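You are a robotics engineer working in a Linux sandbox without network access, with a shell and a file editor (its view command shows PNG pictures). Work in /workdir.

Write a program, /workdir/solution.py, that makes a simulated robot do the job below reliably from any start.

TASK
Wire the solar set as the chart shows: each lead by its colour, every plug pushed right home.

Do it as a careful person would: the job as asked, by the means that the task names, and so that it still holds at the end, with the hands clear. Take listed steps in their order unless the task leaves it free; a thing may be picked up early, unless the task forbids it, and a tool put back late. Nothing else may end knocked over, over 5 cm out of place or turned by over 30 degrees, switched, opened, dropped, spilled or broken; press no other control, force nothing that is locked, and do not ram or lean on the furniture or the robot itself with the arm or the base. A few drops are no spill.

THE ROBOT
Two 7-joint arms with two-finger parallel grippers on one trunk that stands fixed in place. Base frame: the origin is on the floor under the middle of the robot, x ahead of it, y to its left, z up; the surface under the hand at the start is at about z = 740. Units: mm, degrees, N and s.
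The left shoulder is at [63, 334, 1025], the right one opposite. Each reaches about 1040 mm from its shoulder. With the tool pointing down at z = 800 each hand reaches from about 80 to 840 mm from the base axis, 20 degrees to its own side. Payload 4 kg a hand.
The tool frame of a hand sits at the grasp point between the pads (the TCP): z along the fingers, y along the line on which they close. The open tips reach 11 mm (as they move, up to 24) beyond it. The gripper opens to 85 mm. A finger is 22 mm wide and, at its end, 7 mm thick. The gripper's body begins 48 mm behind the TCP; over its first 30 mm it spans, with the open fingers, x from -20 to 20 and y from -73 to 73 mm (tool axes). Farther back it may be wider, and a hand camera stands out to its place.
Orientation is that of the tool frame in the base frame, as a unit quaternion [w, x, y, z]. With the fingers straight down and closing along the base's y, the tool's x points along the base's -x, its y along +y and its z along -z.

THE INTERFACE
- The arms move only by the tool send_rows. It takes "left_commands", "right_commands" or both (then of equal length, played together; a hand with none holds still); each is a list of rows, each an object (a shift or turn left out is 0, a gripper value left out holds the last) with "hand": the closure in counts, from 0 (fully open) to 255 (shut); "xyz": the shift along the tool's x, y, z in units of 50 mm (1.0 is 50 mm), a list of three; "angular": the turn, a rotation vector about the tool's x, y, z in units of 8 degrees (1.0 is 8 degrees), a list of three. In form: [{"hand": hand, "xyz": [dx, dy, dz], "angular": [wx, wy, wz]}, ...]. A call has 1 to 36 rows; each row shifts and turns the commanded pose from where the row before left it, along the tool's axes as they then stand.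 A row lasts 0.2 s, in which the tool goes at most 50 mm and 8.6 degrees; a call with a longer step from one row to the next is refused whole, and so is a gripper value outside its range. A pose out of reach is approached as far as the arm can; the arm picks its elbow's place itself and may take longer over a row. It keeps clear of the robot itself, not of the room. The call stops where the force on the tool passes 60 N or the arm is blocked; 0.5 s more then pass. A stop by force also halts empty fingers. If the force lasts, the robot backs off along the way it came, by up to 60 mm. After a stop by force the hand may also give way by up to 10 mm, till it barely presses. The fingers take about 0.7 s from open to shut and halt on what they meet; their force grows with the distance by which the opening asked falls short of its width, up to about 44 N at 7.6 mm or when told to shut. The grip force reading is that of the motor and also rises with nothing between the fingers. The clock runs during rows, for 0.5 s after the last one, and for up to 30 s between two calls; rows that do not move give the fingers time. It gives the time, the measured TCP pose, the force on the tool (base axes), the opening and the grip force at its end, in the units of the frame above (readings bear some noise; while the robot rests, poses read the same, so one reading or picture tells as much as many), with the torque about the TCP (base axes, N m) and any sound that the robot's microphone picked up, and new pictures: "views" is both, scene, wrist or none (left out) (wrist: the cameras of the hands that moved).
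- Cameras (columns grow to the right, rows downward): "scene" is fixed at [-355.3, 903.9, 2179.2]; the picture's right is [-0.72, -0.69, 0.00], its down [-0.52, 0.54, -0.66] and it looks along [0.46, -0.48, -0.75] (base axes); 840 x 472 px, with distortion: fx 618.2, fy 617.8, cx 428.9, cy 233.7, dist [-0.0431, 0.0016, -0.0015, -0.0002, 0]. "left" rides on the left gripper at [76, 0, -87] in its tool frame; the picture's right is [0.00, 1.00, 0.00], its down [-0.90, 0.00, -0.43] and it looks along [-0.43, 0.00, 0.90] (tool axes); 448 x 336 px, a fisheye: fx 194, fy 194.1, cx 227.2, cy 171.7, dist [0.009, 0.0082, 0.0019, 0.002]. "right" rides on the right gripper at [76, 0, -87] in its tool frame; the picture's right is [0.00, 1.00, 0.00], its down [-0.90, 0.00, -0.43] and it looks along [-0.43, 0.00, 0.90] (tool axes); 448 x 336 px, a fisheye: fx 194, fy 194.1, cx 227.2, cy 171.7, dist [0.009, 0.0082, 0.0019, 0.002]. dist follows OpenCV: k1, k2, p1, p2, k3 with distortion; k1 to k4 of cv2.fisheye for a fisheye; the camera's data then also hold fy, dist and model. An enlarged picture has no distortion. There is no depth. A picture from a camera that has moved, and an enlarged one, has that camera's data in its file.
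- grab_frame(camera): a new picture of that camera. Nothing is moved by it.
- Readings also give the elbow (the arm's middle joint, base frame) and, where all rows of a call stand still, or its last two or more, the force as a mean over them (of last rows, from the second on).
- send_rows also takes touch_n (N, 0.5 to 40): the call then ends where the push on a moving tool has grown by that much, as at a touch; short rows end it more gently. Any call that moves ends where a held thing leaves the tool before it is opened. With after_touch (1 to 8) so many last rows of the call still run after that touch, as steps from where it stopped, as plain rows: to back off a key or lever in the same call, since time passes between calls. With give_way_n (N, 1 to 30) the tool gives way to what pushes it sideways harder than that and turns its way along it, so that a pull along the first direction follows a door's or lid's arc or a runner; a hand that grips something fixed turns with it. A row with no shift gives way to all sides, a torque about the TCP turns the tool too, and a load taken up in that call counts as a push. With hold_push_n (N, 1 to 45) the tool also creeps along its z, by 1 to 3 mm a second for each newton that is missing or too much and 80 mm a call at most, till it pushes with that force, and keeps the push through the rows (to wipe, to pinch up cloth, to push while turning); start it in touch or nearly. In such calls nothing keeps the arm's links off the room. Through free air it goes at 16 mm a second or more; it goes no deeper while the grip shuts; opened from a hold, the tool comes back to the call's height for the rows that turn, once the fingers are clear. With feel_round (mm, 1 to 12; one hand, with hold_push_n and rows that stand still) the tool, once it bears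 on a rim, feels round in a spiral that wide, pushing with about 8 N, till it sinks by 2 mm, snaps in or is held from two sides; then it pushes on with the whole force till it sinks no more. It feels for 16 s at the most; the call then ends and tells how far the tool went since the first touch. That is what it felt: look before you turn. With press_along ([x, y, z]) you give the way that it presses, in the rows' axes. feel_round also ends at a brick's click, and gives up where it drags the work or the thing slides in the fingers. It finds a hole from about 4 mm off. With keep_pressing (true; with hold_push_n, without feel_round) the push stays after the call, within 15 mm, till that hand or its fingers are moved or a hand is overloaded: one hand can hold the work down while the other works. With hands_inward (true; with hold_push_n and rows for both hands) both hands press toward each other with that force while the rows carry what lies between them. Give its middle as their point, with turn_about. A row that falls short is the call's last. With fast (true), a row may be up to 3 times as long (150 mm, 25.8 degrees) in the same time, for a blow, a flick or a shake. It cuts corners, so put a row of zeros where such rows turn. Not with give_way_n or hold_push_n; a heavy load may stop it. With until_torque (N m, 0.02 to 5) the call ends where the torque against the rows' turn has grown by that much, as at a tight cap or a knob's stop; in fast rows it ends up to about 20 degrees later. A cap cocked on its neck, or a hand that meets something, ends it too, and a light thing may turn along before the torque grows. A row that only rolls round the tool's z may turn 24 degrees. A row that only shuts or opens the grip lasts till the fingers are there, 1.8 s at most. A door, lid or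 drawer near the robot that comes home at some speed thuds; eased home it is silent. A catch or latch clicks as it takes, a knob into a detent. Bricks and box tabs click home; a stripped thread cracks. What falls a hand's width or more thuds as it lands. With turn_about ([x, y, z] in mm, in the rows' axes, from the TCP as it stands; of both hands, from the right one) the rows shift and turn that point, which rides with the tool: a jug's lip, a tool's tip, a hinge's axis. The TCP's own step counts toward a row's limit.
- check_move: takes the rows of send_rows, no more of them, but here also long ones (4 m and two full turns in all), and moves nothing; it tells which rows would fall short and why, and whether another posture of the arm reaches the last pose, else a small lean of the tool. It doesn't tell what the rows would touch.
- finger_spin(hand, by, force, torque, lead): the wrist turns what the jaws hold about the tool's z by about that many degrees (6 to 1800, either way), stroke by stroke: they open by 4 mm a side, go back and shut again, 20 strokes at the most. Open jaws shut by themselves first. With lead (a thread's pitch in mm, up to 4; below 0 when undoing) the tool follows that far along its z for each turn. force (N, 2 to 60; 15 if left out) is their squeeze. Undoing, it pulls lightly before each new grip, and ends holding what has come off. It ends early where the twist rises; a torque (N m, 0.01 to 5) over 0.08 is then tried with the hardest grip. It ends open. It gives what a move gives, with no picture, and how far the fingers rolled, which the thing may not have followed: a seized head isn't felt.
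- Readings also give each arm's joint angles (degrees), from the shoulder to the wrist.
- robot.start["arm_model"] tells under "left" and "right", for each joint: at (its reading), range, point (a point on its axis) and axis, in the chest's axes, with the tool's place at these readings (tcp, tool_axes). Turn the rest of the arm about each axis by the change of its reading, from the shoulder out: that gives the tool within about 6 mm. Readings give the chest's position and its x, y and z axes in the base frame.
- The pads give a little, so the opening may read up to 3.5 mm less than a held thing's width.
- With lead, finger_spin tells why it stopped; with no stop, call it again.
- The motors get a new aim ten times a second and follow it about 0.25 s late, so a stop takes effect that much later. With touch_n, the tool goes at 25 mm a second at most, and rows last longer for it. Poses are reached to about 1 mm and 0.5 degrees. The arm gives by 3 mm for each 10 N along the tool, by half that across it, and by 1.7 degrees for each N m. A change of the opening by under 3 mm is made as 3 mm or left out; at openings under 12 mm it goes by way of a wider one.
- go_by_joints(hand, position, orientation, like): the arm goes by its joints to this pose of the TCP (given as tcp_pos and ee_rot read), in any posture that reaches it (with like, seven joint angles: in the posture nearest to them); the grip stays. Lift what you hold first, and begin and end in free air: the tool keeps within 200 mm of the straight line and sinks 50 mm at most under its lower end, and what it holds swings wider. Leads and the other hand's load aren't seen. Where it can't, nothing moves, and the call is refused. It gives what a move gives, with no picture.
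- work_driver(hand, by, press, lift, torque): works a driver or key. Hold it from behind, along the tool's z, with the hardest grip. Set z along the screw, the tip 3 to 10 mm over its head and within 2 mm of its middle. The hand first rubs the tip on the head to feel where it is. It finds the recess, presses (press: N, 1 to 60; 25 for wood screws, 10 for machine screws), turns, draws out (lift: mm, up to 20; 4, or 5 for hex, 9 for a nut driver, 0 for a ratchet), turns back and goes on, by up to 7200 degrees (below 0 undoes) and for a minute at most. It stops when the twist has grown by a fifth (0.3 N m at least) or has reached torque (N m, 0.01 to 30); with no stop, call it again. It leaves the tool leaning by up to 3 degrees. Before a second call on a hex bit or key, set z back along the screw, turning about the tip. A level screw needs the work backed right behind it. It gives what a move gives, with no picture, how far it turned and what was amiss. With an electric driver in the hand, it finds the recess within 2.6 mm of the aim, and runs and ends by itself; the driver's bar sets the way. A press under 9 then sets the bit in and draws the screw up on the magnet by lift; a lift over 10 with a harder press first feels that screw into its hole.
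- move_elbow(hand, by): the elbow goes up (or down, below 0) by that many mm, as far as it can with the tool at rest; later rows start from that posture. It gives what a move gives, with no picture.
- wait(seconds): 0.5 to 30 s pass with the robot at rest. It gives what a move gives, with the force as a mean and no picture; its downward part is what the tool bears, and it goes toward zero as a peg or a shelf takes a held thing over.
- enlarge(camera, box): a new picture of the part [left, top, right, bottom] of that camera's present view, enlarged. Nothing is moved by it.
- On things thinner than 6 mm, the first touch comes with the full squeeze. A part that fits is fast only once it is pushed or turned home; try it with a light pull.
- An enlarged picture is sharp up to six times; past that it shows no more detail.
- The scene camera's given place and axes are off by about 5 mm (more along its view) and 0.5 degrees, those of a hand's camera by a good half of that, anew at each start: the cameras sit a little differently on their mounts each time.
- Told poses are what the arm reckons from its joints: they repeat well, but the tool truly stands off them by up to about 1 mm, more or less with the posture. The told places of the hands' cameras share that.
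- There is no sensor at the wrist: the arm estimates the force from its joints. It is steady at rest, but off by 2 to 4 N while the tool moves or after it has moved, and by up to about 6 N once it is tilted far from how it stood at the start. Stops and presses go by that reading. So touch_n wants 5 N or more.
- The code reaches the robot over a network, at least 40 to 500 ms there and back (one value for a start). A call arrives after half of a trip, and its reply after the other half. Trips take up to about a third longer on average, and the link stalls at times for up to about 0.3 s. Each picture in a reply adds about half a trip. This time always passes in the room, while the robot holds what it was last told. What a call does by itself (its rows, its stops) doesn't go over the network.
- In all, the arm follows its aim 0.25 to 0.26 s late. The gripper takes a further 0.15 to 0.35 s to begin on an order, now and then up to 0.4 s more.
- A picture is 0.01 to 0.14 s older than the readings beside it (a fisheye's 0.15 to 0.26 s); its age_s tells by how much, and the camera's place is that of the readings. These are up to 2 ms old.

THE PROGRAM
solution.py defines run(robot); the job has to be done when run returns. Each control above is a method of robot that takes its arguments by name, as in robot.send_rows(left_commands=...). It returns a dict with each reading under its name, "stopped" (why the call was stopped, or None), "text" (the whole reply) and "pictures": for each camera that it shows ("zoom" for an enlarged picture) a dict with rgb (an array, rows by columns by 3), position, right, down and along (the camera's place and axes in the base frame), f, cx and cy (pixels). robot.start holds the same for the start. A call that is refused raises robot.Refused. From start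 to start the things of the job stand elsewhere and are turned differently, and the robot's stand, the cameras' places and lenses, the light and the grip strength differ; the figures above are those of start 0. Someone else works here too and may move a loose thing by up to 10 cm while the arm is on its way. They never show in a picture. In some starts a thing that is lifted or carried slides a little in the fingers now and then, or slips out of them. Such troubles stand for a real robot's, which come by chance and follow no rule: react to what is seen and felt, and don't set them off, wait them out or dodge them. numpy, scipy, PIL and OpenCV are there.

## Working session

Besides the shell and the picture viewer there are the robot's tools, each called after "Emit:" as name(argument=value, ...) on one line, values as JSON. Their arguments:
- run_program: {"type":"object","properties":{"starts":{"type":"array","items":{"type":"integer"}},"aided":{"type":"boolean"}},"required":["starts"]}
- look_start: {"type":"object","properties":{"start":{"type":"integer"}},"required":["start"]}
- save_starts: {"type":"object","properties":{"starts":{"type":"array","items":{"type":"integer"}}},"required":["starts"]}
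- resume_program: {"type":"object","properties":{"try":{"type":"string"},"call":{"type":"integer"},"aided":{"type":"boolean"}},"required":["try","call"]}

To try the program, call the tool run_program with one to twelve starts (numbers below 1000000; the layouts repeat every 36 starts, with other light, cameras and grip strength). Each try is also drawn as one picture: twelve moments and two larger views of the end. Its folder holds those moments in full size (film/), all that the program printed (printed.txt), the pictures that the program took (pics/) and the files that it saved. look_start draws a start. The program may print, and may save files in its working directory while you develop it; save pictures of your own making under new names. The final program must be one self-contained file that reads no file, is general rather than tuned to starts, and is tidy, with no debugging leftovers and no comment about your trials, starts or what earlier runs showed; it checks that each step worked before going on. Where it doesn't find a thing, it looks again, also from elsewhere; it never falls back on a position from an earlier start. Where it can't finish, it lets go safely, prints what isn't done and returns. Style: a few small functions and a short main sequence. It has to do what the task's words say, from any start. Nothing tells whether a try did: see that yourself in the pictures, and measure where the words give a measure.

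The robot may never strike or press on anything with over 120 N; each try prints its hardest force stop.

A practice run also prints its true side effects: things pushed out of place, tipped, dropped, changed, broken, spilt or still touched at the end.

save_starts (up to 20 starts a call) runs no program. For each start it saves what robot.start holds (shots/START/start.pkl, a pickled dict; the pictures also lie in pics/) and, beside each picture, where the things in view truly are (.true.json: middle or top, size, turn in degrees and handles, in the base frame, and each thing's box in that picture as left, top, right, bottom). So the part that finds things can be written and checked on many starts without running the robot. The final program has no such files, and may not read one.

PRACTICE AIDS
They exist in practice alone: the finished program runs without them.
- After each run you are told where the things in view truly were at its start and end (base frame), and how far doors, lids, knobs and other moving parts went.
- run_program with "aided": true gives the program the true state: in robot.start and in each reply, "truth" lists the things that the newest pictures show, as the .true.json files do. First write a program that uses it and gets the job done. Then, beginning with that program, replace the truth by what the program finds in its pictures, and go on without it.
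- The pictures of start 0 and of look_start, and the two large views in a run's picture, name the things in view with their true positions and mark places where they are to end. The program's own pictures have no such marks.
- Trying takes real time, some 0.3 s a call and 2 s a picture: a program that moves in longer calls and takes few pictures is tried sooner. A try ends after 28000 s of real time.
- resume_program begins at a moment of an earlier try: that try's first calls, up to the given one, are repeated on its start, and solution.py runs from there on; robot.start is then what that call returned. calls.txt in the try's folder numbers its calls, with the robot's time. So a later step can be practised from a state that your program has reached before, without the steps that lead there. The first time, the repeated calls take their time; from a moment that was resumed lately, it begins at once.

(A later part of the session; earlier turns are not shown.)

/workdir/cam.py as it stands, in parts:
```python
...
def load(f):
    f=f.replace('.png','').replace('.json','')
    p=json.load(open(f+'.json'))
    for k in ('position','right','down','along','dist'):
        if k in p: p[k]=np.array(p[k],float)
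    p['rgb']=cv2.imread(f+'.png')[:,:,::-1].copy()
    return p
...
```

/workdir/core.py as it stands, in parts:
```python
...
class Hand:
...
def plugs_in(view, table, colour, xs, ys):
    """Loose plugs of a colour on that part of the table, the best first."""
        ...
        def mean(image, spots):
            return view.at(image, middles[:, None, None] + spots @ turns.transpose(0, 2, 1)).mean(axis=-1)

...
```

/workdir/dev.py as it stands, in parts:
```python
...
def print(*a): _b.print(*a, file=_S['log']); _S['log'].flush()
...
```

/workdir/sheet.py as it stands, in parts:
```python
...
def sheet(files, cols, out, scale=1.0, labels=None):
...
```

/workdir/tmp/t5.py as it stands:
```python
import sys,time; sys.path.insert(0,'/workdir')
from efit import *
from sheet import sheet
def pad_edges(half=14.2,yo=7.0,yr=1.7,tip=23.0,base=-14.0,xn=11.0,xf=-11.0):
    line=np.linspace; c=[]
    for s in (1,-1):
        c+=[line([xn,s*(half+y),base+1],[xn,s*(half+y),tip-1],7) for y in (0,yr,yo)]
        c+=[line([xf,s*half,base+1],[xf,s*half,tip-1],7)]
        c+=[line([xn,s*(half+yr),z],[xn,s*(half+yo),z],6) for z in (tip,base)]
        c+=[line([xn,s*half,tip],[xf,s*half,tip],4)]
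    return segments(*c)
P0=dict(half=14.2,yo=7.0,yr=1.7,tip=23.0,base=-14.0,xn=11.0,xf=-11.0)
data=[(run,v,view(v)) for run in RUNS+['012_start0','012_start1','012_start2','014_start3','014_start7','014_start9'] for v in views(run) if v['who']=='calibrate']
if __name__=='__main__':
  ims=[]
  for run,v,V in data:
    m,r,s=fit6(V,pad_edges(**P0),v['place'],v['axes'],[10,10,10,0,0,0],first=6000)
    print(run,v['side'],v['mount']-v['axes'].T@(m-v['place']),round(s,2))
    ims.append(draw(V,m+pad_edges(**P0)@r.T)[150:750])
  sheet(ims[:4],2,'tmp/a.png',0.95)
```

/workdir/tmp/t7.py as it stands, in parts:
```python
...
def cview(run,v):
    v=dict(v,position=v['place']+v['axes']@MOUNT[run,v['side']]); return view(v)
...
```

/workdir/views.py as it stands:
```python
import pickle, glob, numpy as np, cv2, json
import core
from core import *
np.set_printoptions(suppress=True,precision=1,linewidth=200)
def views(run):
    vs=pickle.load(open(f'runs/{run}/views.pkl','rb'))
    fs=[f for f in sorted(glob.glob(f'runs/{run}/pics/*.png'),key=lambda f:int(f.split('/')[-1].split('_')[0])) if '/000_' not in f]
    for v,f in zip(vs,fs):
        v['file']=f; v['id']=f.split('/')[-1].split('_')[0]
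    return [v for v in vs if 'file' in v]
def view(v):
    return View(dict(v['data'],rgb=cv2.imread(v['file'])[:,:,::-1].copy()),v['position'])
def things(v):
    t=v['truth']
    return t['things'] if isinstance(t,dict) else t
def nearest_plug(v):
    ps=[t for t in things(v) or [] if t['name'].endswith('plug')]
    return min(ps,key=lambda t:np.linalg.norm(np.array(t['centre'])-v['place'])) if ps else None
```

View /workdir/start0/pics/000_scene.png

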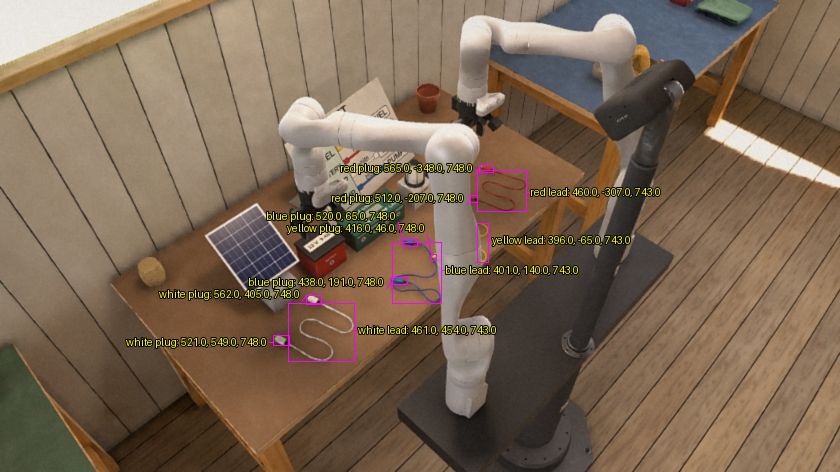

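```bash
cd /workdir && ls runs && ls runs/012_start0 runs/012_start0/film && cat runs/012_start0/log.txt | head -120 && cat sheet.py
```

```text
002_start1
004_start2
005_start2
006_start2
007_start0
007_start1
007_start10
007_start11
007_start2
007_start3
007_start4
007_start5
007_start6
007_start7
007_start8
007_start9
008_start2
009_start2
010_start1
011_start1
012_start0
012_start1
012_start2
013_start2
014_start3
014_start4
014_start5
014_start7
014_start8
014_start9
015_start4
016_start13
016_start14
016_start5
016_start8
runs/012_start0:
calls.txt
film
film.png
log.txt
pics
printed.txt
solution.py
views.pkl

runs/012_start0/film:
00_0s.png
01_24s.png
02_51s.png
03_84s.png
04_108s.png
05_136s.png
06_170s.png
07_211s.png
08_263s.png
09_346s.png
10_428s.png
11_526s.png
CAL left 14.15 [ 74.9  -1.2 -88. ] 0.52
CAL right 14.4 [ 73.1  -1.6 -84.9] 0.68
RINGS [607. 100. 740.] [([607.0, 458.8, 780.0], 'pale'), ([607.0, 293.2, 780.0], 'red'), ([607.0, 171.7, 780.0], 'green'), ([607.0, 122.2, 780.0], 'green'), ([607.0, 75.7, 780.0], 'green'), ([604.0, 26.2, 780.0], 'green'), ([604.0, -86.8, 780.0], 'pale'), ([603.0, -235.8, 780.0], 'blue')]
PLUGS [('w', 566, 405, 15, 1.55), ('w', 527, 548, 15, 1.55), ('r', 563, -348, 22, 1.53), ('b', 442, 189, 30, 1.51), ('r', 512, -208, 22, 1.51), ('y', 417, 43, 30, 1.48), ('y', 505, -72, 37, 1.47), ('b', 520, 63, 30, 1.42)]
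JOB right blue [520.   62.7 748. ] PUMP PUMP 44.5
CLOSE [519.4  62.9 748. ] 33.1 0.72 1.6
PICK [ 0.2 -0.1  0.6] None 15.7
HELD [ 7.6 -4.5 -0.6] 0.5
RING [ 607.  -236.5  779.3] [ 0.  -0.7 -0.7] 0.98
   push 13.0 1.1 False [0.8 0.6] [-0.8  5.6]
   push 18.0 2.1 False [0.7 0.8] [-1.  7.]
   push 18.0 6.7 True [0.8 0.8] [-0.9  5.5]
   push 25.8 6.8 False [0.8 0.8] [-1.9  7.9]
PLUGS [('w', 566, 402, 15, 1.55), ('w', 527, 546, 15, 1.55), ('b', 450, -20, -52, 1.54), ('r', 564, -348, 22, 1.51), ('y', 392, 45, 45, 1.49), ('y', 510, -74, 37, 1.33), ('r', 514, -210, 15, 1.32)]
JOB left blue [450.5 -19.9 748. ] PUMP CONTROLLER 97.5
CLOSE [452.  -21.6 748. ] -55.2 0.75 1.6
PICK [ 0.4 -0.8  0.6] None 15.7
HELD [ 2.9 -3.2 -0. ] 0.72
RING [607.   75.7 779.4] [ 0.  -0.  -0.6] 0.99
   push 7.2 5.0 False [0.  0.4] [2.  2.9]
   push 11.9 5.9 False [0.2 0.4] [2.3 5.3]
   push 18.1 7.2 False [0.  0.5] [3.8 7. ]
   push 16.5 11.8 True [0.2 0.5] [3.8 5. ]
   push 24.0 11.8 False [0.1 0.5] [4.8 7.4]
PLUGS [('w', 525, 547, 15, 1.54), ('w', 565, 404, 15, 1.54), ('y', 389, 49, 52, 1.53), ('r', 564, -348, 22, 1.48), ('r', 511, -208, 22, 1.42), ('y', 506, -72, 45, 1.31)]
JOB left yellow [389.   48.9 748. ] PANEL PANEL 144.6
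CLOSE [394.9  49.4 748. ] 48.0 0.7 1.6
PICK [ 0.2  0.1 -0.4] None 15.7
HELD [ 4.  -3.7 -0.2] 0.72
RING [607.  460.2 779.4] [ 0.   1.3 -0.6] 0.79
   push 3.4 4.3 False [ 0.  -0.2] [2.2 1.3]
   push 8.9 6.2 False [-0.1 -0.4] [0.6 5.6]
   push 14.0 7.0 False [-0.2 -0.3] [1.1 7.4]
   push 15.3 10.6 False [ 0.1 -0.3] [1.6 6.6]
   push 19.4 12.1 True [ 0.1 -0.1] [1.  7.2]
   push 27.3 12.1 False [ 0.3 -0.1] [1.2 9.7]
PLUGS [('w', 524, 548, 15, 1.55), ('w', 565, 404, 15, 1.55), ('r', 563, -348, 22, 1.54), ('y', 546, -62, -60, 1.5), ('r', 512, -209, 22, 1.46)]
JOB left yellow [545.5 -62.  748. ] PANEL CONTROLLER 199.4
CLOSE [550.2 -63.1 748. ] -61.8 0.68 1.54
PICK [-1.1 -1.7  1.3] None 15.7
HELD [ 5.9 -4.7  0.4] 0.75
RING [607.  124.3 779.5] [ 0.   2.  -0.5] 0.99
   push 11.6 1.2 False [0.2 0. ] [3.8 6.3]
   push 17.4 1.3 False [0.2 0.2] [4.5 8.2]
   push 25.3 1.5 False [0.2 0.5] [ 5.1 11.1]
   push 32.1 1.7 False [0.2 0.7] [ 6.  13.7]
   push 33.4 2.0 False [0.1 0.9] [ 7.4 15.9]
   push 33.9 2.4 False [-0.3  0.8] [ 9.1 17.5]
   push 34.2 3.0 False [-0.1 -0.5] [ 8.4 17.9]
   push 33.4 3.8 False [-0.1 -2.5] [ 9.5 18.1]
   push 28.8 14.4 False [ 0.3 -4.5] [ 7. 10.]
TROUBLE no snap
PLUGS [('w', 526, 547, 15, 1.55), ('w', 566, 403, 15, 1.54), ('r', 564, -348, 22, 1.54), ('y', 560, 111, -7, 1.49), ('r', 514, -208, 22, 1.4)]
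JOB left yellow [560.5 111.2 748. ] PANEL CONTROLLER 254.3
CLOSE [560.2 111.9 748. ] -12.7 0.66 1.6
PICK [0.2 0.9 0.3] None 15.7
HELD [ 1.  -1.2 10.2] 0.66
RING [607.  123.9 779.4] [ 0.   1.7 -0.6] 0.99
   push 1.8 6.8 False [0.  1.5] [3.5 4.5]
   push 6.2 8.0 False [0.3 1.8] [3.6 6.1]
   push 12.5 8.1 False [0.3 1.8] [4.5 8.3]
   push 19.6 8.9 False [0.1 1.9] [ 5.3 11.8]
   push 26.0 9.4 False [0.1 1.9] [ 6.  15.3]
   push 31.7 10.1 False [0.1 1.8] [ 6.1 18.1]
   push 34.5 10.4 False [0.  1.9] [ 8.  19.6]
   push 35.5 11.4 False [0.1 1.7] [ 8.8 21. ]
   push 36.5 14.0 False [ 0.1 -0.6] [ 8.1 17.9]
TROUBLE no snap
PLUGS [('w', 525, 547, 15, 1.55), ('w', 566, 405, 15, 1.55), ('r', 562, -348, 22, 1.51), ('r', 512, -208, 22, 1.5), ('y', 560, 108, -7, 1.48)]
JOB left yellow [560.5 107.8 748. ] PANEL CONTROLLER 307.7
CLOSE [560.1 110.3 748. ] -11.3 0.66 1.6
PICK [ 0.6  0.1 -0.1] None 15.7
HELD [ 3.2 -5.9 20.4] 0.55
RING [607.  123.9 779.8] [ 0.   1.7 -0.2] 0.99
   push 2.5 6.9 False [0.6 1.3] [2.3 1.1]
   push 7.1 8.3 False [0.7 1.3] [3.4 4.3]
   push 13.6 8.7 False [0.7 1.4] [4.6 7.3]
   push 18.8 9.7 False [0.7 1.4] [5.  8.8]
   push 25.8 10.2 False [0.8 1.2] [ 5.7 11.1]
   push 31.4 11.0 False [0.5 1.2] [ 6.7 13.2]
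   push 35.6 11.3 False [0.5 1.3] [ 7.6 14.7]
   push 37.7 11.8 False [0.6 1.3] [ 9.9 17. ]
   push 36.8 14.2 False [ 0.5 -0.2] [10.3 16.6]
TROUBLE no snap
PLUGS [('w', 526, 548, 15, 1.55), ('w', 566, 404, 15, 1.54), ('r', 562, -347, 22, 1.52), ('r', 512, -207, 22, 1.49), ('y', 557, 110, -15, 1.47)]
JOB left yellow [557.  110.1 748. ] PANEL CONTROLLER 361.4
CLOSE [560.6 110.  748. ] -10.5 0.74 1.6
PICK [-0.   0.2  0.2] None 15.7
HELD [-0.1 -1.  10. ] 0.7
RING [607.  123.9 779.5] [ 0.   1.7 -0.5] 0.99
   push 1.4 6.6 False [0.5 0.6] [-0.3  2.9]
   push 6.8 8.5 False [0.4 0.5] [0.9 5.3]
   push 12.6 8.6 False [0.4 0.6] [1.5 7.9]
   push 18.1 9.2 False [0.3 0.8] [ 3.  10.7]
   push 24.8 9.8 False [0.4 0.9] [ 3.7 12.4]
   push 31.1 10.4 False [0.3 0.7] [ 5.  15.6]
   push 34.5 10.7 False [0.3 0.9] [ 6.4 17. ]
   push 36.2 11.2 False [0.3 0.9] [ 7.7 18.6]
   push 34.9 14.1 False [ 0.1 -1.3] [ 8.  16.5]
TROUBLE no snap
PLUGS [('w', 566, 406, 15, 1.55), ('w', 526, 548, 15, 1.55), ('r', 564, -347, 22, 1.53), ('r', 512, -207, 22, 1.45), ('y', 558, 117, -15, 1.3)]
JOB left yellow [558.  116.8 748. ] PANEL CONTROLLER 412.0
CLOSE [561.5 114.7 748. ] -2.2 0.64 1.49
PICK [ 0.9 -0.6  0.4] None 15.7
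HELD [-4.3  0.1 23.7] 0.67
RING [607.  124.7 779.8] [ 0.   2.5 -0.2] 0.99
   push -0.9 7.8 False [-0.2  0.8] [-1.5 -0.9]
   push -1.0 11.7 False [-0.3  1. ] [0.5 1. ]
   push 6.1 11.9 False [-0.4  1.2] [1.2 3.4]
   push 13.6 12.2 False [-0.4  1.4] [2.9 6.6]
   push 17.8 12.1 False [-0.3  1.5] [3.9 8.8]
   push 25.6 12.4 False [-0.4  1.7] [ 4.8 11.4]
   push 29.9 12.6 False [-0.3  1.9] [ 4.8 13.1]
   push 32.1 12.7 False [-0.2  2.2] [ 6.3 17.4]
   push 33.7 13.0 False [-0.3  2.4] [ 8.2 20.7]
TROUBLE no snap
PLUGS [('w', 566, 404, 15, 1.55), ('w', 525, 546, 15, 1.55), ('r', 563, -348, 22, 1.52), ('r', 512, -208, 22, 1.44), ('y', 560, 141, 52, 1.37)]
JOB left yellow [560.  141.3 748. ] PANEL CONTROLLER 462.9
CLOSE [563.8 150.4 748. ] 25.9 0.5 1.33
PICK [-0.  -0.1  0.1] None 16.0
import sys, cv2, numpy as np
def sheet(files, cols, out, scale=1.0, labels=None):
    ims=[cv2.imread(f) if isinstance(f,str) else f for f in files]
    ims=[cv2.resize(i,None,fx=scale,fy=scale,interpolation=cv2.INTER_AREA if scale<1 else cv2.INTER_CUBIC) for i in ims]
    h=max(i.shape[0] for i in ims); w=max(i.shape[1] for i in ims)
    rows=(len(ims)+cols-1)//cols
    S=np.zeros((rows*h,cols*w,3),np.uint8)
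    for k,i in enumerate(ims):
        i=i.copy()
        if labels: cv2.putText(i,str(labels[k]),(5,20),0,0.6,(0,255,0),2)
        S[k//cols*h:k//cols*h+i.shape[0],k%cols*w:k%cols*w+i.shape[1]]=i
    cv2.imwrite(out,S)
if __name__=='__main__':
    out=sys.argv[1]; cols=int(sys.argv[2]); sc=float(sys.argv[3]); fs=sys.argv[4:]
    sheet(fs,cols,out,sc,[f.split('/')[-1][:-4] for f in fs])
```

```bash
cd /workdir && python -c "
import json,glob
for s in range(36):
    ps=[]
    for f in glob.glob(f'shots/{s}/pics/*scene*.true.json')+glob.glob(f'shots/{s}/*scene*.true.json'):
        t=json.load(open(f)); t=t['things'] if isinstance(t,dict) else t
        ps=sorted([(x['name'][0],round(x['centre'][0]),round(x['centre'][1]),round((x.get('yaw',0)+90+180)%360-180)) for x in t if x['name'].endswith('plug')],key=lambda p:-p[2])
    print(s,ps)
"; cat shots/0/pics/000_scene.true.json | head -c 1500
```

```text
0 [('w', 521, 549, 16), ('w', 562, 405, 16), ('b', 438, 191, 33), ('b', 520, 65, 33), ('y', 416, 46, 38), ('y', 508, -73, 38), ('r', 512, -207, 20), ('r', 565, -348, 20)]
1 [('w', 560, 403, -12), ('w', 528, 256, -12), ('b', 586, 129, -8), ('b', 564, -20, -8), ('y', 552, -84, -26), ('y', 487, -219, -26), ('r', 492, -293, 14), ('r', 528, -439, 14)]
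2 [('w', 583, 498, -35), ('w', 496, 376, -35), ('b', 520, 219, -22), ('b', 465, 80, -22), ('y', 461, -42, 35), ('y', 548, -164, 35), ('r', 556, -261, 27), ('r', 624, -394, 27)]
3 [('w', 599, 280, 0), ('b', 588, 186, -30), ('w', 615, 135, 4), ('b', 512, 57, -30), ('y', 574, 5, 1), ('y', 577, -145, 1), ('r', 447, -248, 15), ('r', 487, -393, 15)]
4 [('w', 499, 410, 28), ('w', 570, 277, 28), ('b', 531, 183, 21), ('b', 588, 44, 24), ('y', 576, -8, -21), ('y', 514, -144, -24), ('r', 518, -230, 29), ('r', 591, -361, 29)]
5 [('w', 531, 415, 21), ('w', 585, 275, 21), ('b', 585, 154, 0), ('b', 585, 4, 0), ('y', 605, -64, -17), ('y', 561, -207, -17), ('r', 491, -278, -2), ('r', 487, -428, -2)]
6 [('w', 502, 299, 6), ('w', 515, 143, 4), ('b', 430, 128, 2), ('b', 434, -22, 2), ('y', 428, -63, 12), ('y', 459, -210, 12), ('r', 402, -272, 0), ('r', 403, -422, 0)]
7 [('w', 421, 266, 12), ('b', 606, 198, -19), ('w', 453, 119, 12), ('b', 556, 57, -19), ('y', 521, -98, 13), ('y', 554, -244, 13), ('r', 555, -294, 0), ('r', 554, -444, 0)]
8 [('w', 571, 386, 33), ('w', 654, 261, 33), ('b', 538, 33, 36), ('y', 544, -83, 24), ('b', 627, -88, 36), ('y', 604, -221, 24), ('r', 644, -319, -20), ('r', 594, -461, -20)]
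9 [('w', 703, 511, -25), ('w', 640, 375, -25), ('b', 593, 283, 26), ('b', 660, 148, 26), ('y', 586, -17, -9), ('r', 630, -152, 10), ('y', 562, -165, -9), ('r', 657, -299, 11)]
10 [('w', 587, 432, -14), ('w', 550, 286, -14), ('b', 510, 225, 12), ('b', 538, 77, 4), ('y', 556, 6, -28), ('y', 487, -127, -28), ('r', 577, -287, 34), ('r', 661, -412, 34)]
11 [('w', 333, 445, 17), ('w', 377, 302, 17), ('b', 463, 224, -37), ('b', 373, 104, -37), ('y', 451, -10, -23), ('y', 393, -149, -23), ('r', 460, -186, -20), ('r', 408, -327, -20)]
12 [('w', 503, 323, -5), ('w', 491, 174, -5), ('b', 423, 163, 2), ('b', 427, 13, 2), ('y', 475, -122, -25), ('y', 412, -258, -25), ('r', 501, -281, -25), ('r', 438, -417, -25)]
13 [('w', 546, 332, -2), ('w', 542, 182, -1), ('b', 619, 84, 8), ('b', 639, -65, 8), ('y', 573, -97, -9), ('y', 549, -245, -9), ('r', 529, -356, 33), ('r', 611, -481, 33)]
14 [('w', 621, 490, 3), ('w', 630, 340, 3), ('b', 618, 199, 13), ('b', 651, 52, 13), ('y', 573, 20, 15), ('y', 611, -125, 15), ('r', 647, -268, -11), ('r', 618, -415, -11)]
15 [('w', 546, 341, -6), ('w', 531, 192, -6), ('b', 639, 169, -5), ('b', 626, 20, -5), ('y', 624, -130, -26), ('y', 559, -265, -26), ('r', 484, -299, 16), ('r', 524, -443, 16)]
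16 [('w', 542, 454, -23), ('w', 484, 316, -23), ('b', 564, 302, -15), ('b', 532, 136, -21), ('y', 559, 16, -15), ('y', 519, -129, -15), ('r', 477, -203, 0), ('r', 477, -353, 0)]
17 [('w', 417, 309, 31), ('w', 494, 180, 31), ('b', 463, -20, -6), ('y', 549, -170, -21), ('b', 449, -170, -6), ('y', 495, -309, -21), ('r', 523, -388, -29), ('r', 450, -519, -29)]
18 [('w', 492, 356, 24), ('w', 554, 220, 24), ('b', 535, 125, 21), ('y', 490, 15, 14), ('b', 588, -15, 21), ('y', 527, -131, 14), ('r', 585, -232, -14), ('r', 549, -377, -14)]
19 [('w', 665, 292, -18), ('b', 619, 227, -10), ('w', 619, 149, -18), ('b', 591, 80, -10), ('y', 609, -55, -22), ('y', 551, -194, -22), ('r', 586, -293, -36), ('r', 497, -414, -36)]
20 [('w', 611, 456, -6), ('w', 594, 307, -6), ('b', 549, 141, -4), ('b', 539, -8, -4), ('y', 635, -68, -7), ('y', 617, -217, -7), ('r', 529, -231, -12), ('r', 499, -377, -12)]
21 [('w', 500, 328, -14), ('w', 463, 183, -14), ('b', 470, 32, 12), ('y', 457, -23, 8), ('b', 501, -115, 12), ('y', 479, -171, 8), ('r', 324, -348, 30), ('r', 399, -478, 30)]
22 [('w', 600, 410, -23), ('w', 542, 272, -23), ('b', 506, 164, 39), ('y', 511, 61, 22), ('b', 606, 50, 45), ('y', 568, -78, 22), ('r', 636, -231, 7), ('r', 655, -379, 7)]
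23 [('w', 543, 394, -18), ('w', 497, 252, -18), ('b', 524, 93, -29), ('b', 452, -38, -29), ('y', 482, -106, -7), ('y', 464, -255, -7), ('r', 529, -332, -35), ('r', 442, -454, -35)]
24 [('w', 515, 301, -7), ('w', 497, 152, -7), ('b', 574, 72, -12), ('b', 544, -75, -12), ('y', 648, -143, 2), ('y', 653, -293, 2), ('r', 493, -355, 33), ('r', 575, -481, 33)]
25 [('w', 483, 309, 18), ('w', 528, 166, 18), ('b', 382, 66, 26), ('b', 447, -69, 26), ('y', 428, -143, -8), ('y', 408, -292, -8), ('r', 441, -366, -6), ('r', 425, -515, -6)]
26 [('w', 553, 327, 33), ('w', 635, 201, 33), ('b', 597, 90, 13), ('b', 632, -56, 14), ('y', 638, -144, -19), ('y', 590, -286, -19), ('r', 605, -415, 23), ('r', 663, -554, 23)]
27 [('w', 478, 251, -5), ('w', 465, 101, -5), ('b', 413, 30, 1), ('y', 480, -70, -9), ('b', 415, -120, 1), ('y', 452, -218, -12), ('r', 474, -377, 19), ('r', 522, -519, 19)]
28 [('w', 615, 328, -18), ('w', 570, 185, -18), ('b', 607, 129, 16), ('b', 646, -14, 13), ('y', 619, -74, 1), ('y', 599, -214, -11), ('r', 657, -277, -11), ('r', 628, -425, -11)]
29 [('w', 583, 473, 9), ('w', 606, 324, 9), ('b', 597, 279, 12), ('b', 627, 132, 12), ('y', 604, 35, 0), ('y', 603, -115, 0), ('r', 475, -179, 34), ('r', 559, -303, 34)]
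30 [('w', 462, 462, 14), ('w', 497, 317, 14), ('b', 547, 267, -9), ('b', 523, 119, -9), ('y', 531, 28, 25), ('y', 594, -108, 25), ('r', 587, -282, 26), ('r', 654, -417, 26)]
31 [('w', 620, 454, 25), ('w', 683, 318, 25), ('b', 616, 243, -22), ('b', 557, 105, -23), ('y', 582, 30, -12), ('y', 552, -117, -12), ('r', 563, -196, -10), ('r', 536, -344, -10)]
32 [('w', 471, 477, -34), ('w', 388, 352, -33), ('b', 419, 185, 8), ('y', 540, 86, 7), ('b', 441, 36, 9), ('y', 558, -63, 7), ('r', 561, -216, -8), ('r', 539, -364, -8)]
33 [('w', 457, 217, -6), ('w', 441, 68, -6), ('b', 483, 30, -4), ('y', 527, -6, -1), ('b', 473, -120, -2), ('y', 525, -156, -1), ('r', 463, -399, 28), ('r', 533, -531, 28)]
34 [('w', 471, 435, 30), ('w', 546, 306, 30), ('b', 564, 184, -24), ('b', 503, 47, -24), ('y', 532, -40, 31), ('y', 610, -169, 35), ('r', 533, -197, -3), ('r', 525, -348, -3)]
35 [('w', 599, 428, 7), ('b', 661, 315, -5), ('w', 617, 279, 7), ('b', 653, 153, -10), ('y', 572, -5, -9), ('y', 549, -154, -9), ('r', 658, -252, -21), ('r', 605, -392, -21)]
{"time_s": 0.0, "things": [{"name": "yellow lead", "centre": [396.0, -65.0, 743.0], "corners": [[399.0, 32.0, 748.0], [311.0, -42.0, 742.0], [398.0, -151.0, 742.0], [491.0, -86.0, 748.0]], "top_z": 748.0, "box": [477, 223, 488, 262]}, {"name": "yellow plug", "centre": [416.0, 46.0, 748.0], "size": [16.0, 16.0, 48.0], "yaw": -52.0, "tilt": 90, "foot_top_z": [740.0, 756.0], "box": [431, 254, 436, 260]}, {"name": "yellow plug", "centre": [508.0, -73.0, 748.0], "size": [16.0, 16.0, 48.0], "yaw": -52.0, "tilt": 90, "foot_top_z": [740.0, 756.0]}, {"name": "red lead", "centre": [460.0, -307.0, 743.0], "corners": [[492.0, -215.0, 748.0], [390.0, -256.0, 742.0], [434.0, -393.0, 742.0], [544.0, -356.0, 748.0]], "top_z": 748.0, "box": [477, 170, 526, 211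]}, {"name": "red plug", "centre": [512.0, -207.0, 748.0], "size": [16.0, 16.0, 48.0], "yaw": -70.0, "tilt": 90, "foot_top_z": [740.0, 756.0], "box": [470, 195, 477, 202]}, {"name": "red plug", "centre": [565.0, -348.0, 748.0], "size": [16.0, 16.0, 48.0], "yaw": -70.0, "tilt": 90, "foot_top_z": [740.0, 756.0], "box": [479, 165, 493, 172]}, {"name": "white lead", "centre": [461.0, 454.0, 743.0], "corners": [[500.0, 543.0, 748.0], [395.0, 505.0, 742.0], [423.0, 379.0, 742.0], [541.0, 399.0, 748.0]], "top_z": 748.0, "box": [288, 303, 354, 361]}, {"name": "white plug", "centre": [521.0, 549.0, 748.0], "size": [16.0, 16.0, 48.0], "yaw": -74.0, "tilt": 90, "foot_top_z": [740.0, 756.0], "box": [273, 335, 289, 345]}, {"name": "white plug", "cent
```

```bash
cd /workdir && ls runs/012_start0/pics | head -80 | tr '\n' ' '; python sheet.py tmp/a.png 4 1.0 $(ls runs/012_start0/pics/*left.png runs/012_start0/pics/*right.png | sort | sed -n '5,24p')
```

```text
000_left.json 000_left.png 000_right.json 000_right.png 000_scene.json 000_scene.png 002_zoom.json 002_zoom.png 004_zoom.json 004_zoom.png 010_left.json 010_left.png 011_right.json 011_right.png 014_zoom.json 014_zoom.png 018_zoom.json 018_zoom.png 023_zoom.json 023_zoom.png 027_zoom.json 027_zoom.png 033_left.json 033_left.png 036_left.json 036_left.png 043_right.json 043_right.png 047_right.json 047_right.png 054_zoom.json 054_zoom.png 059_zoom.json 059_zoom.png 064_zoom.json 064_zoom.png 078_left.json 078_left.png 082_left.json 082_left.png 088_right.json 088_right.png 092_right.json 092_right.png 099_zoom.json 099_zoom.png 104_zoom.json 104_zoom.png 110_zoom.json 110_zoom.png 124_left.json 124_left.png 127_left.json 127_left.png 133_right.json 133_right.png 136_right.json 136_right.png 144_zoom.json 144_zoom.png 148_zoom.json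 148_zoom.png 153_zoom.json 153_zoom.png 168_left.json 168_left.png 172_left.json 172_left.png 177_right.json 177_right.png 180_right.json 180_right.png 186_zoom.json 186_zoom.png 190_zoom.json 190_zoom.png 196_zoom.json 196_zoom.png 215_left.json 215_left.png 
```

View /workdir/tmp/a.png

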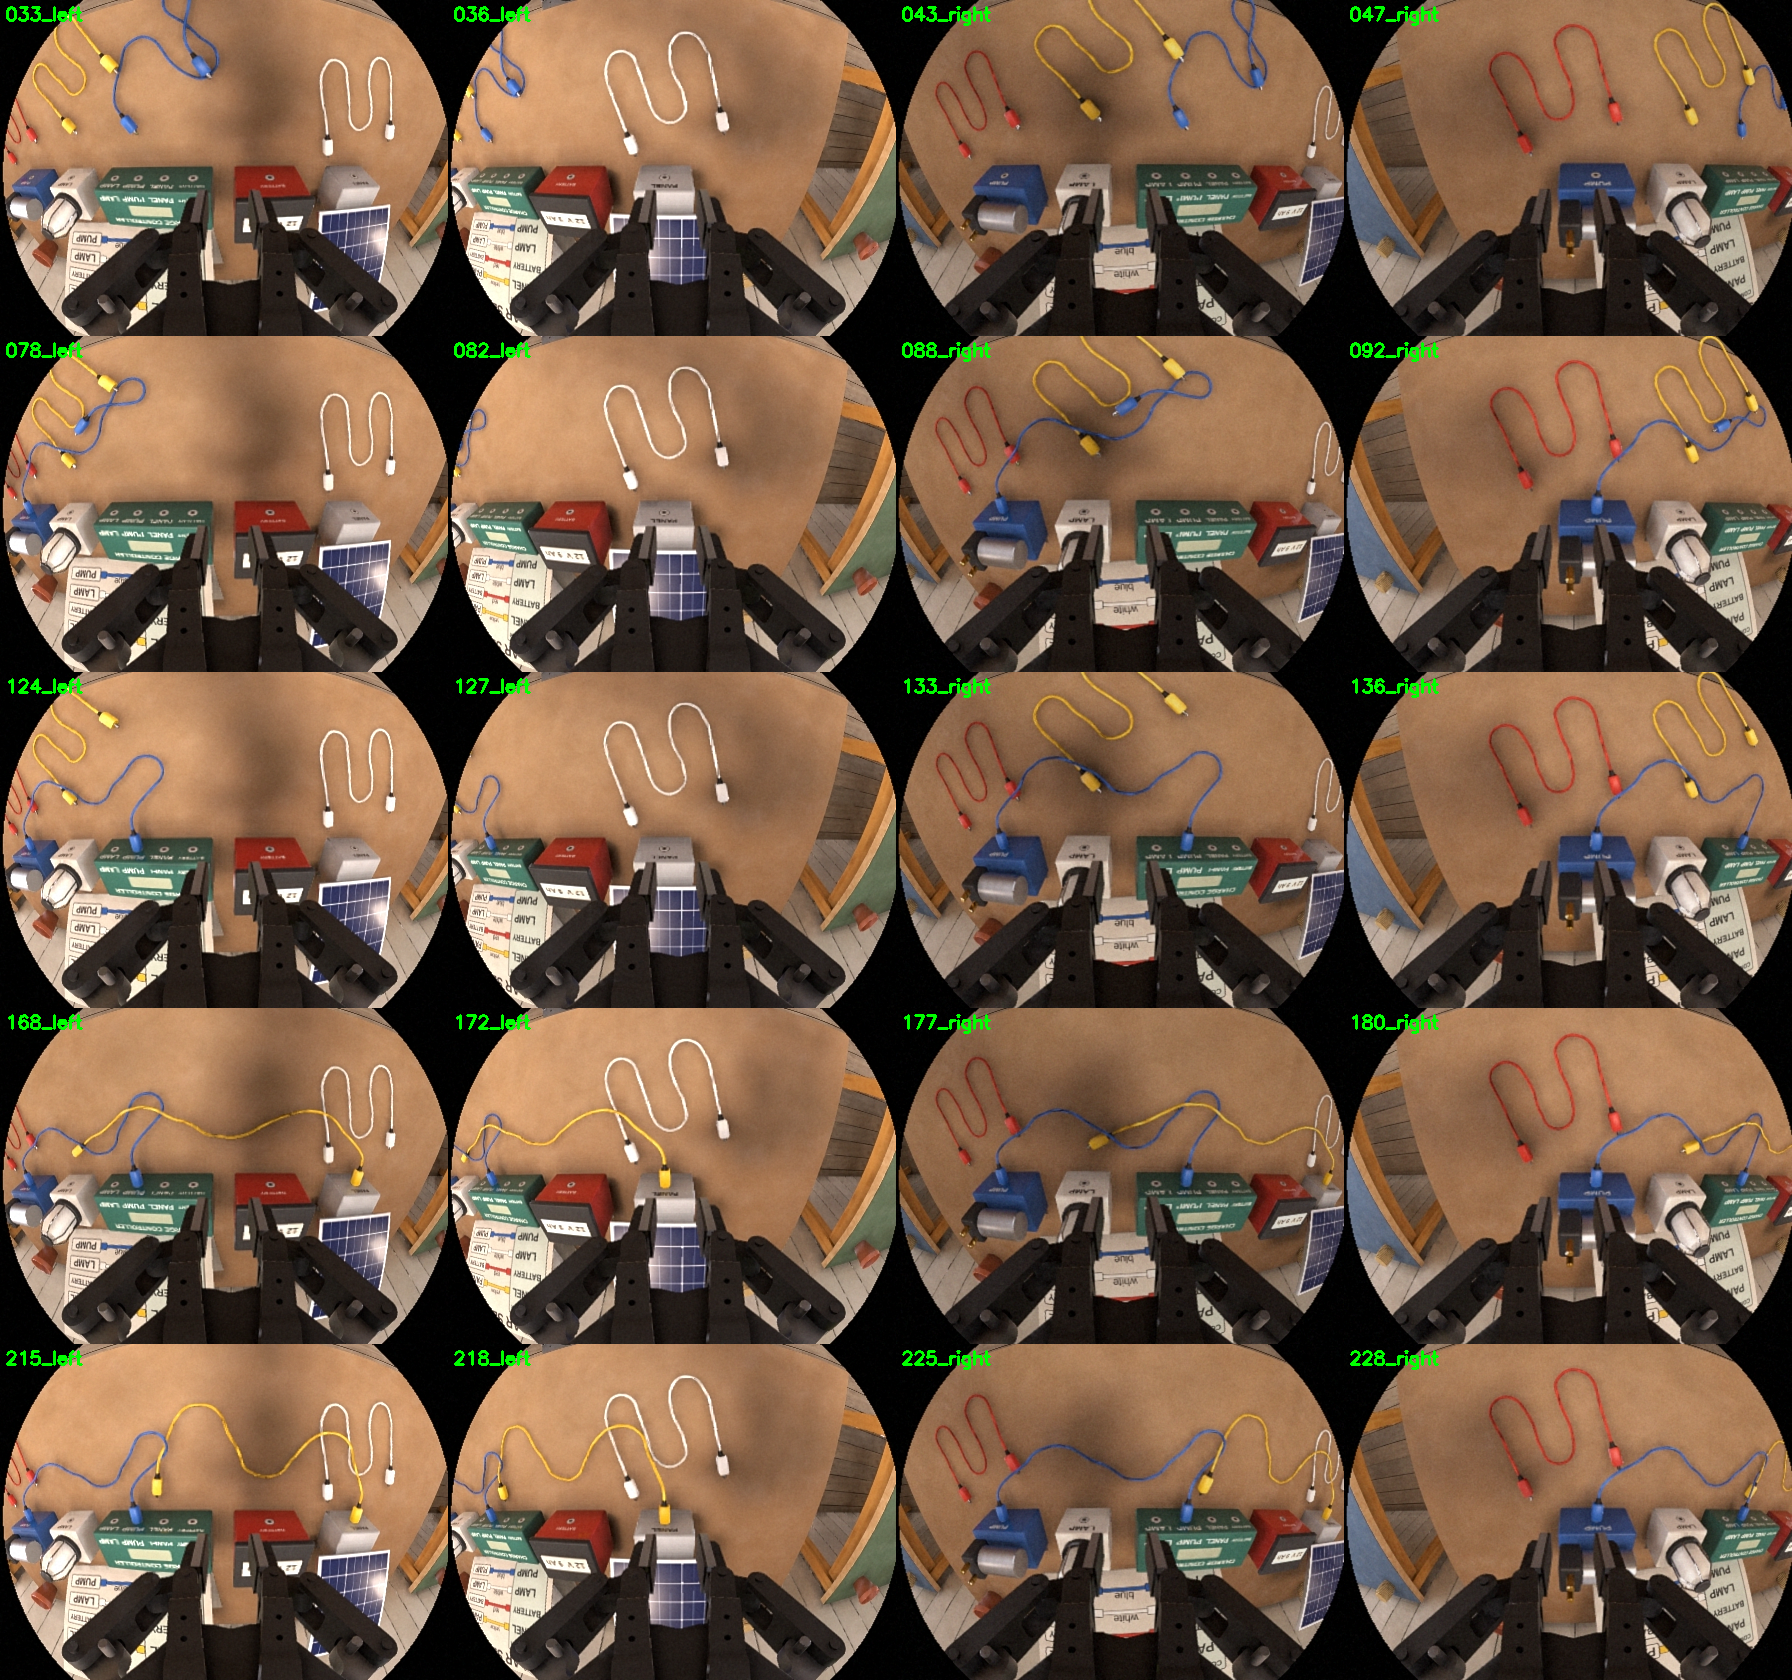

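```bash
cd /workdir && grep -h -E "park|skip|plug" runs/016_start5/log.txt runs/016_start8/log.txt | head -40; tail -5 runs/016_start5/calls.txt | cut -c1-300; python - <<'E'
from views import *
for run in ['016_start5']:
    for v in views(run)[:6]:
        print(v['who'],cv2.imread(v['file']).shape,{k:(np.round(x,2) if not isinstance(x,str) else x) for k,x in v['data'].items() if k in('f','cx','cy','model')})
E
```

```text
park left [ -74.8   51.1 -107.7  104.9   57.1   82.2  141.9] [ 130.9  646.  1292.9] 12.9 None
park right [ -75.1   51.2 -107.9  105.2   57.2   81.8  141.9] [ 130.  -647.  1292.8] 17.3 None
white plug [531. 415. 748.] 21.0 25 [655. 360. 780.] [-38.8  53.1 -54.  112.6  92.9  36.3 105.6]
white plug [585. 275. 748.] 21.0 25 [655. 360. 780.] [-28.6  44.9 -35.8 113.3  88.2  21.4 104. ]
blue plug [585. 154. 748.] 0.0 40 [655.  72. 780.] [  6.6  52.9 -42.7  98.1  80.5  44.9  85.8]
blue plug [585.   4. 748.] 4.0 25 [655. -24. 780.] [ 19.4  56.6 -39.7  85.4  73.2  49.7  88. ]
park left [ -75.    51.2 -107.7  105.    57.1   81.9  141.8] [ 129.8  646.9 1292.9] 77.6 None
yellow plug [605. -64. 748.] -17.0 40 [655. -72. 780.] [  9.2  51.1 -38.   98.6  78.7  41.6  85.4]
yellow plug [ 561. -207.  748.] -17.0 35 [ 655. -182.  780.] [ -2.2  45.7 -33.4 108.5  83.4  30.5  87.5]
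red plug [ 491. -278.  748.] -2.0 25 [ 655. -335.  780.] [-23.9  44.1 -34.  113.5  88.1  21.6 100.2]
red plug [ 487. -429.  748.] 1.0 35 [ 655. -335.  780.] [-39.3  58.9 -62.8 113.   97.   46.1 102. ]
park left [-64.1  36.5 -87.   99.4  44.9  67.8 148.9] [ 157.1  555.9 1367.1] 14.5 None
park right [-73.7  41.1 -86.3  94.3  45.5  69.9 162.7] [ 125.  -594.2 1345.9] 18.5 None
white plug [571. 386. 748.] 33.0 25 [705. 310. 780.] [-20.6  48.6 -36.1 103.4  77.2  26.5 111.4]
white plug [654. 260. 748.] 35.0 40 [705. 310. 780.] [-13.3  45.  -23.9 103.7  65.7  18.4 119. ]
blue plug [538.  33. 748.] 36.0 25 [705. -26. 780.] [ 32.1  53.9 -11.1  76.4  42.2  36.9 111.4]
park left [-64.5  36.  -86.5  99.7  44.3  66.8 149.2] [ 153.9  554.  1368.9] 79.3 None
yellow plug [544. -83. 748.] 24.0 35 [ 705. -122.  780.] [  1.   53.6 -40.5  94.2  78.3  41.4  95.5]
park left [-64.5  36.  -86.5  99.7  44.2  66.9 149.2] [ 154.   552.9 1369.1] 99.5 None
blue plug [628. -89. 748.] 33.0 7 [705. -74. 780.] [ 13.6  51.3 -26.8  89.2  63.9  35.7 101. ]
yellow plug [ 604. -221.  748.] 25.0 25 [ 705. -232.  780.] [-14.   51.6 -42.1 101.2  81.7  35.4 101.5]
red plug [ 644. -319.  748.] -20.0 7 [ 705. -385.  780.] [-35.   52.4 -45.5 102.5  79.1  30.1 121. ]
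red plug [ 594. -462.  748.] -13.0 25 [ 705. -385.  780.] [-34.   51.6 -43.6 102.8  79.1  28.7 120.7]
105 131.3 s send_rows
106 131.4 s enlarge
107 133.8 s send_rows
108 135.2 s send_rows
109 137.4 s send_rows
calibrate (448, 448, 3) {'f': np.float64(896.1), 'cx': np.float64(230.2), 'cy': np.float64(51.7)}
calibrate (448, 448, 3) {'f': np.float64(896.1), 'cx': np.float64(225.0), 'cy': np.float64(51.7)}
find_controller (336, 448, 3) {'f': np.float64(194.0), 'cx': np.float64(227.2), 'cy': np.float64(171.7), 'model': 'fisheye'}
find_controller (336, 448, 3) {'f': np.float64(194.0), 'cx': np.float64(227.2), 'cy': np.float64(171.7), 'model': 'fisheye'}
inspect (448, 448, 3) {'f': np.float64(344.2), 'cx': np.float64(230.7), 'cy': np.float64(450.9)}
grabbed (448, 448, 3) {'f': np.float64(721.7), 'cx': np.float64(229.2), 'cy': np.float64(105.4)}
```

```bash
cd /workdir && cat > tmp/t9.py <<'E'
import sys,time; sys.path.insert(0,'/workdir'); sys.path.insert(0,'/workdir/tmp')
from t7 import *
E=[];ims=[]
for run in RUNS:
    vs=views(run)
    for v in vs:
        if v['who']!='inspect': continue
        V=cview(run,v)
        c=V.position+[70,0,-282]
        t=min([t for t in things(v) if t['name'].endswith('plug')],key=lambda t:np.linalg.norm(t['centre']-c))
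        a=np.arange(-50,50,1.5); t0=time.time()
        ps=plugs_in(V,v['table'],t['name'].split()[0],c[0]+a,c[1]+a)
        p=min(ps,key=lambda p:np.linalg.norm(p.middle-c))
        E.append([*(p.middle-t['centre'])[:2],(p.yaw-t['yaw']-90+180)%360-180,p.score*10,time.time()-t0])
        if len(ims)<8 and run=='016_start8': ims.append(V.data['rgb'][:,:,::-1])
E=np.array(E); print(E.T[:4]); print(E.mean(0),E.std(0))
sheet(ims,4,'tmp/a.png',0.6)
E
python tmp/t9.py
```

```text
[[ 2.1  1.4  2.5  2.9  0.7 -0.5  0.2  2.3 -0.1  0.5  0.5  1.2  3.   3.9  0.8  4.9  0.4  0.8  3.6  2.3  1.6  2.   2.3  3.3 -0.3 -0.4  0.4 -1.2 -0.9 -1.2  0.6 -1.1 -0.2  0.  -0.6 -1.  -0.4 -0.2  1.1
  -0.8]
 [ 3.3  2.4  1.4  0.7 -2.9 -1.6 -0.  -0.7  1.3  1.  -0.1 -1.2  1.4 -1.9  0.  -1.   1.7  2.6 -1.7 -0.8 -0.7 -1.4 -3.4 -2.5  1.2 -1.9 -3.1 -1.6 -1.9 -1.6  1.7  0.3 -0.4  0.7 -0.2 -0.1  0.4 -1.  -1.5
  -0.9]
 [ 2.   1.   1.5 -1.5 -1.   1.5  1.   1.   1.5  1.5  0.  -4.   2.   2.   2.  -1.   4.5  2.5 -6.  -1.5 -3.  -2.5 -2.5 -2.   2.   1.  -0.5 -0.5  1.5  1.5 -3.   2.5 -3.   2.5  2.   2.   0.   4.   3.5
   3.5]
 [16.  16.  16.  16.  16.  16.  16.  15.6 16.  16.  16.  16.  16.  15.7 15.4 15.  15.8 15.7 14.7 16.  16.  16.  14.9 15.6 16.  15.9 16.  16.  16.  16.  16.  15.8 16.  15.6 16.  16.  16.  16.  15.1
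  15.6]]
[ 0.9 -0.3  0.5 15.8  0. ] [1.6 1.6 2.3 0.3 0. ]
```

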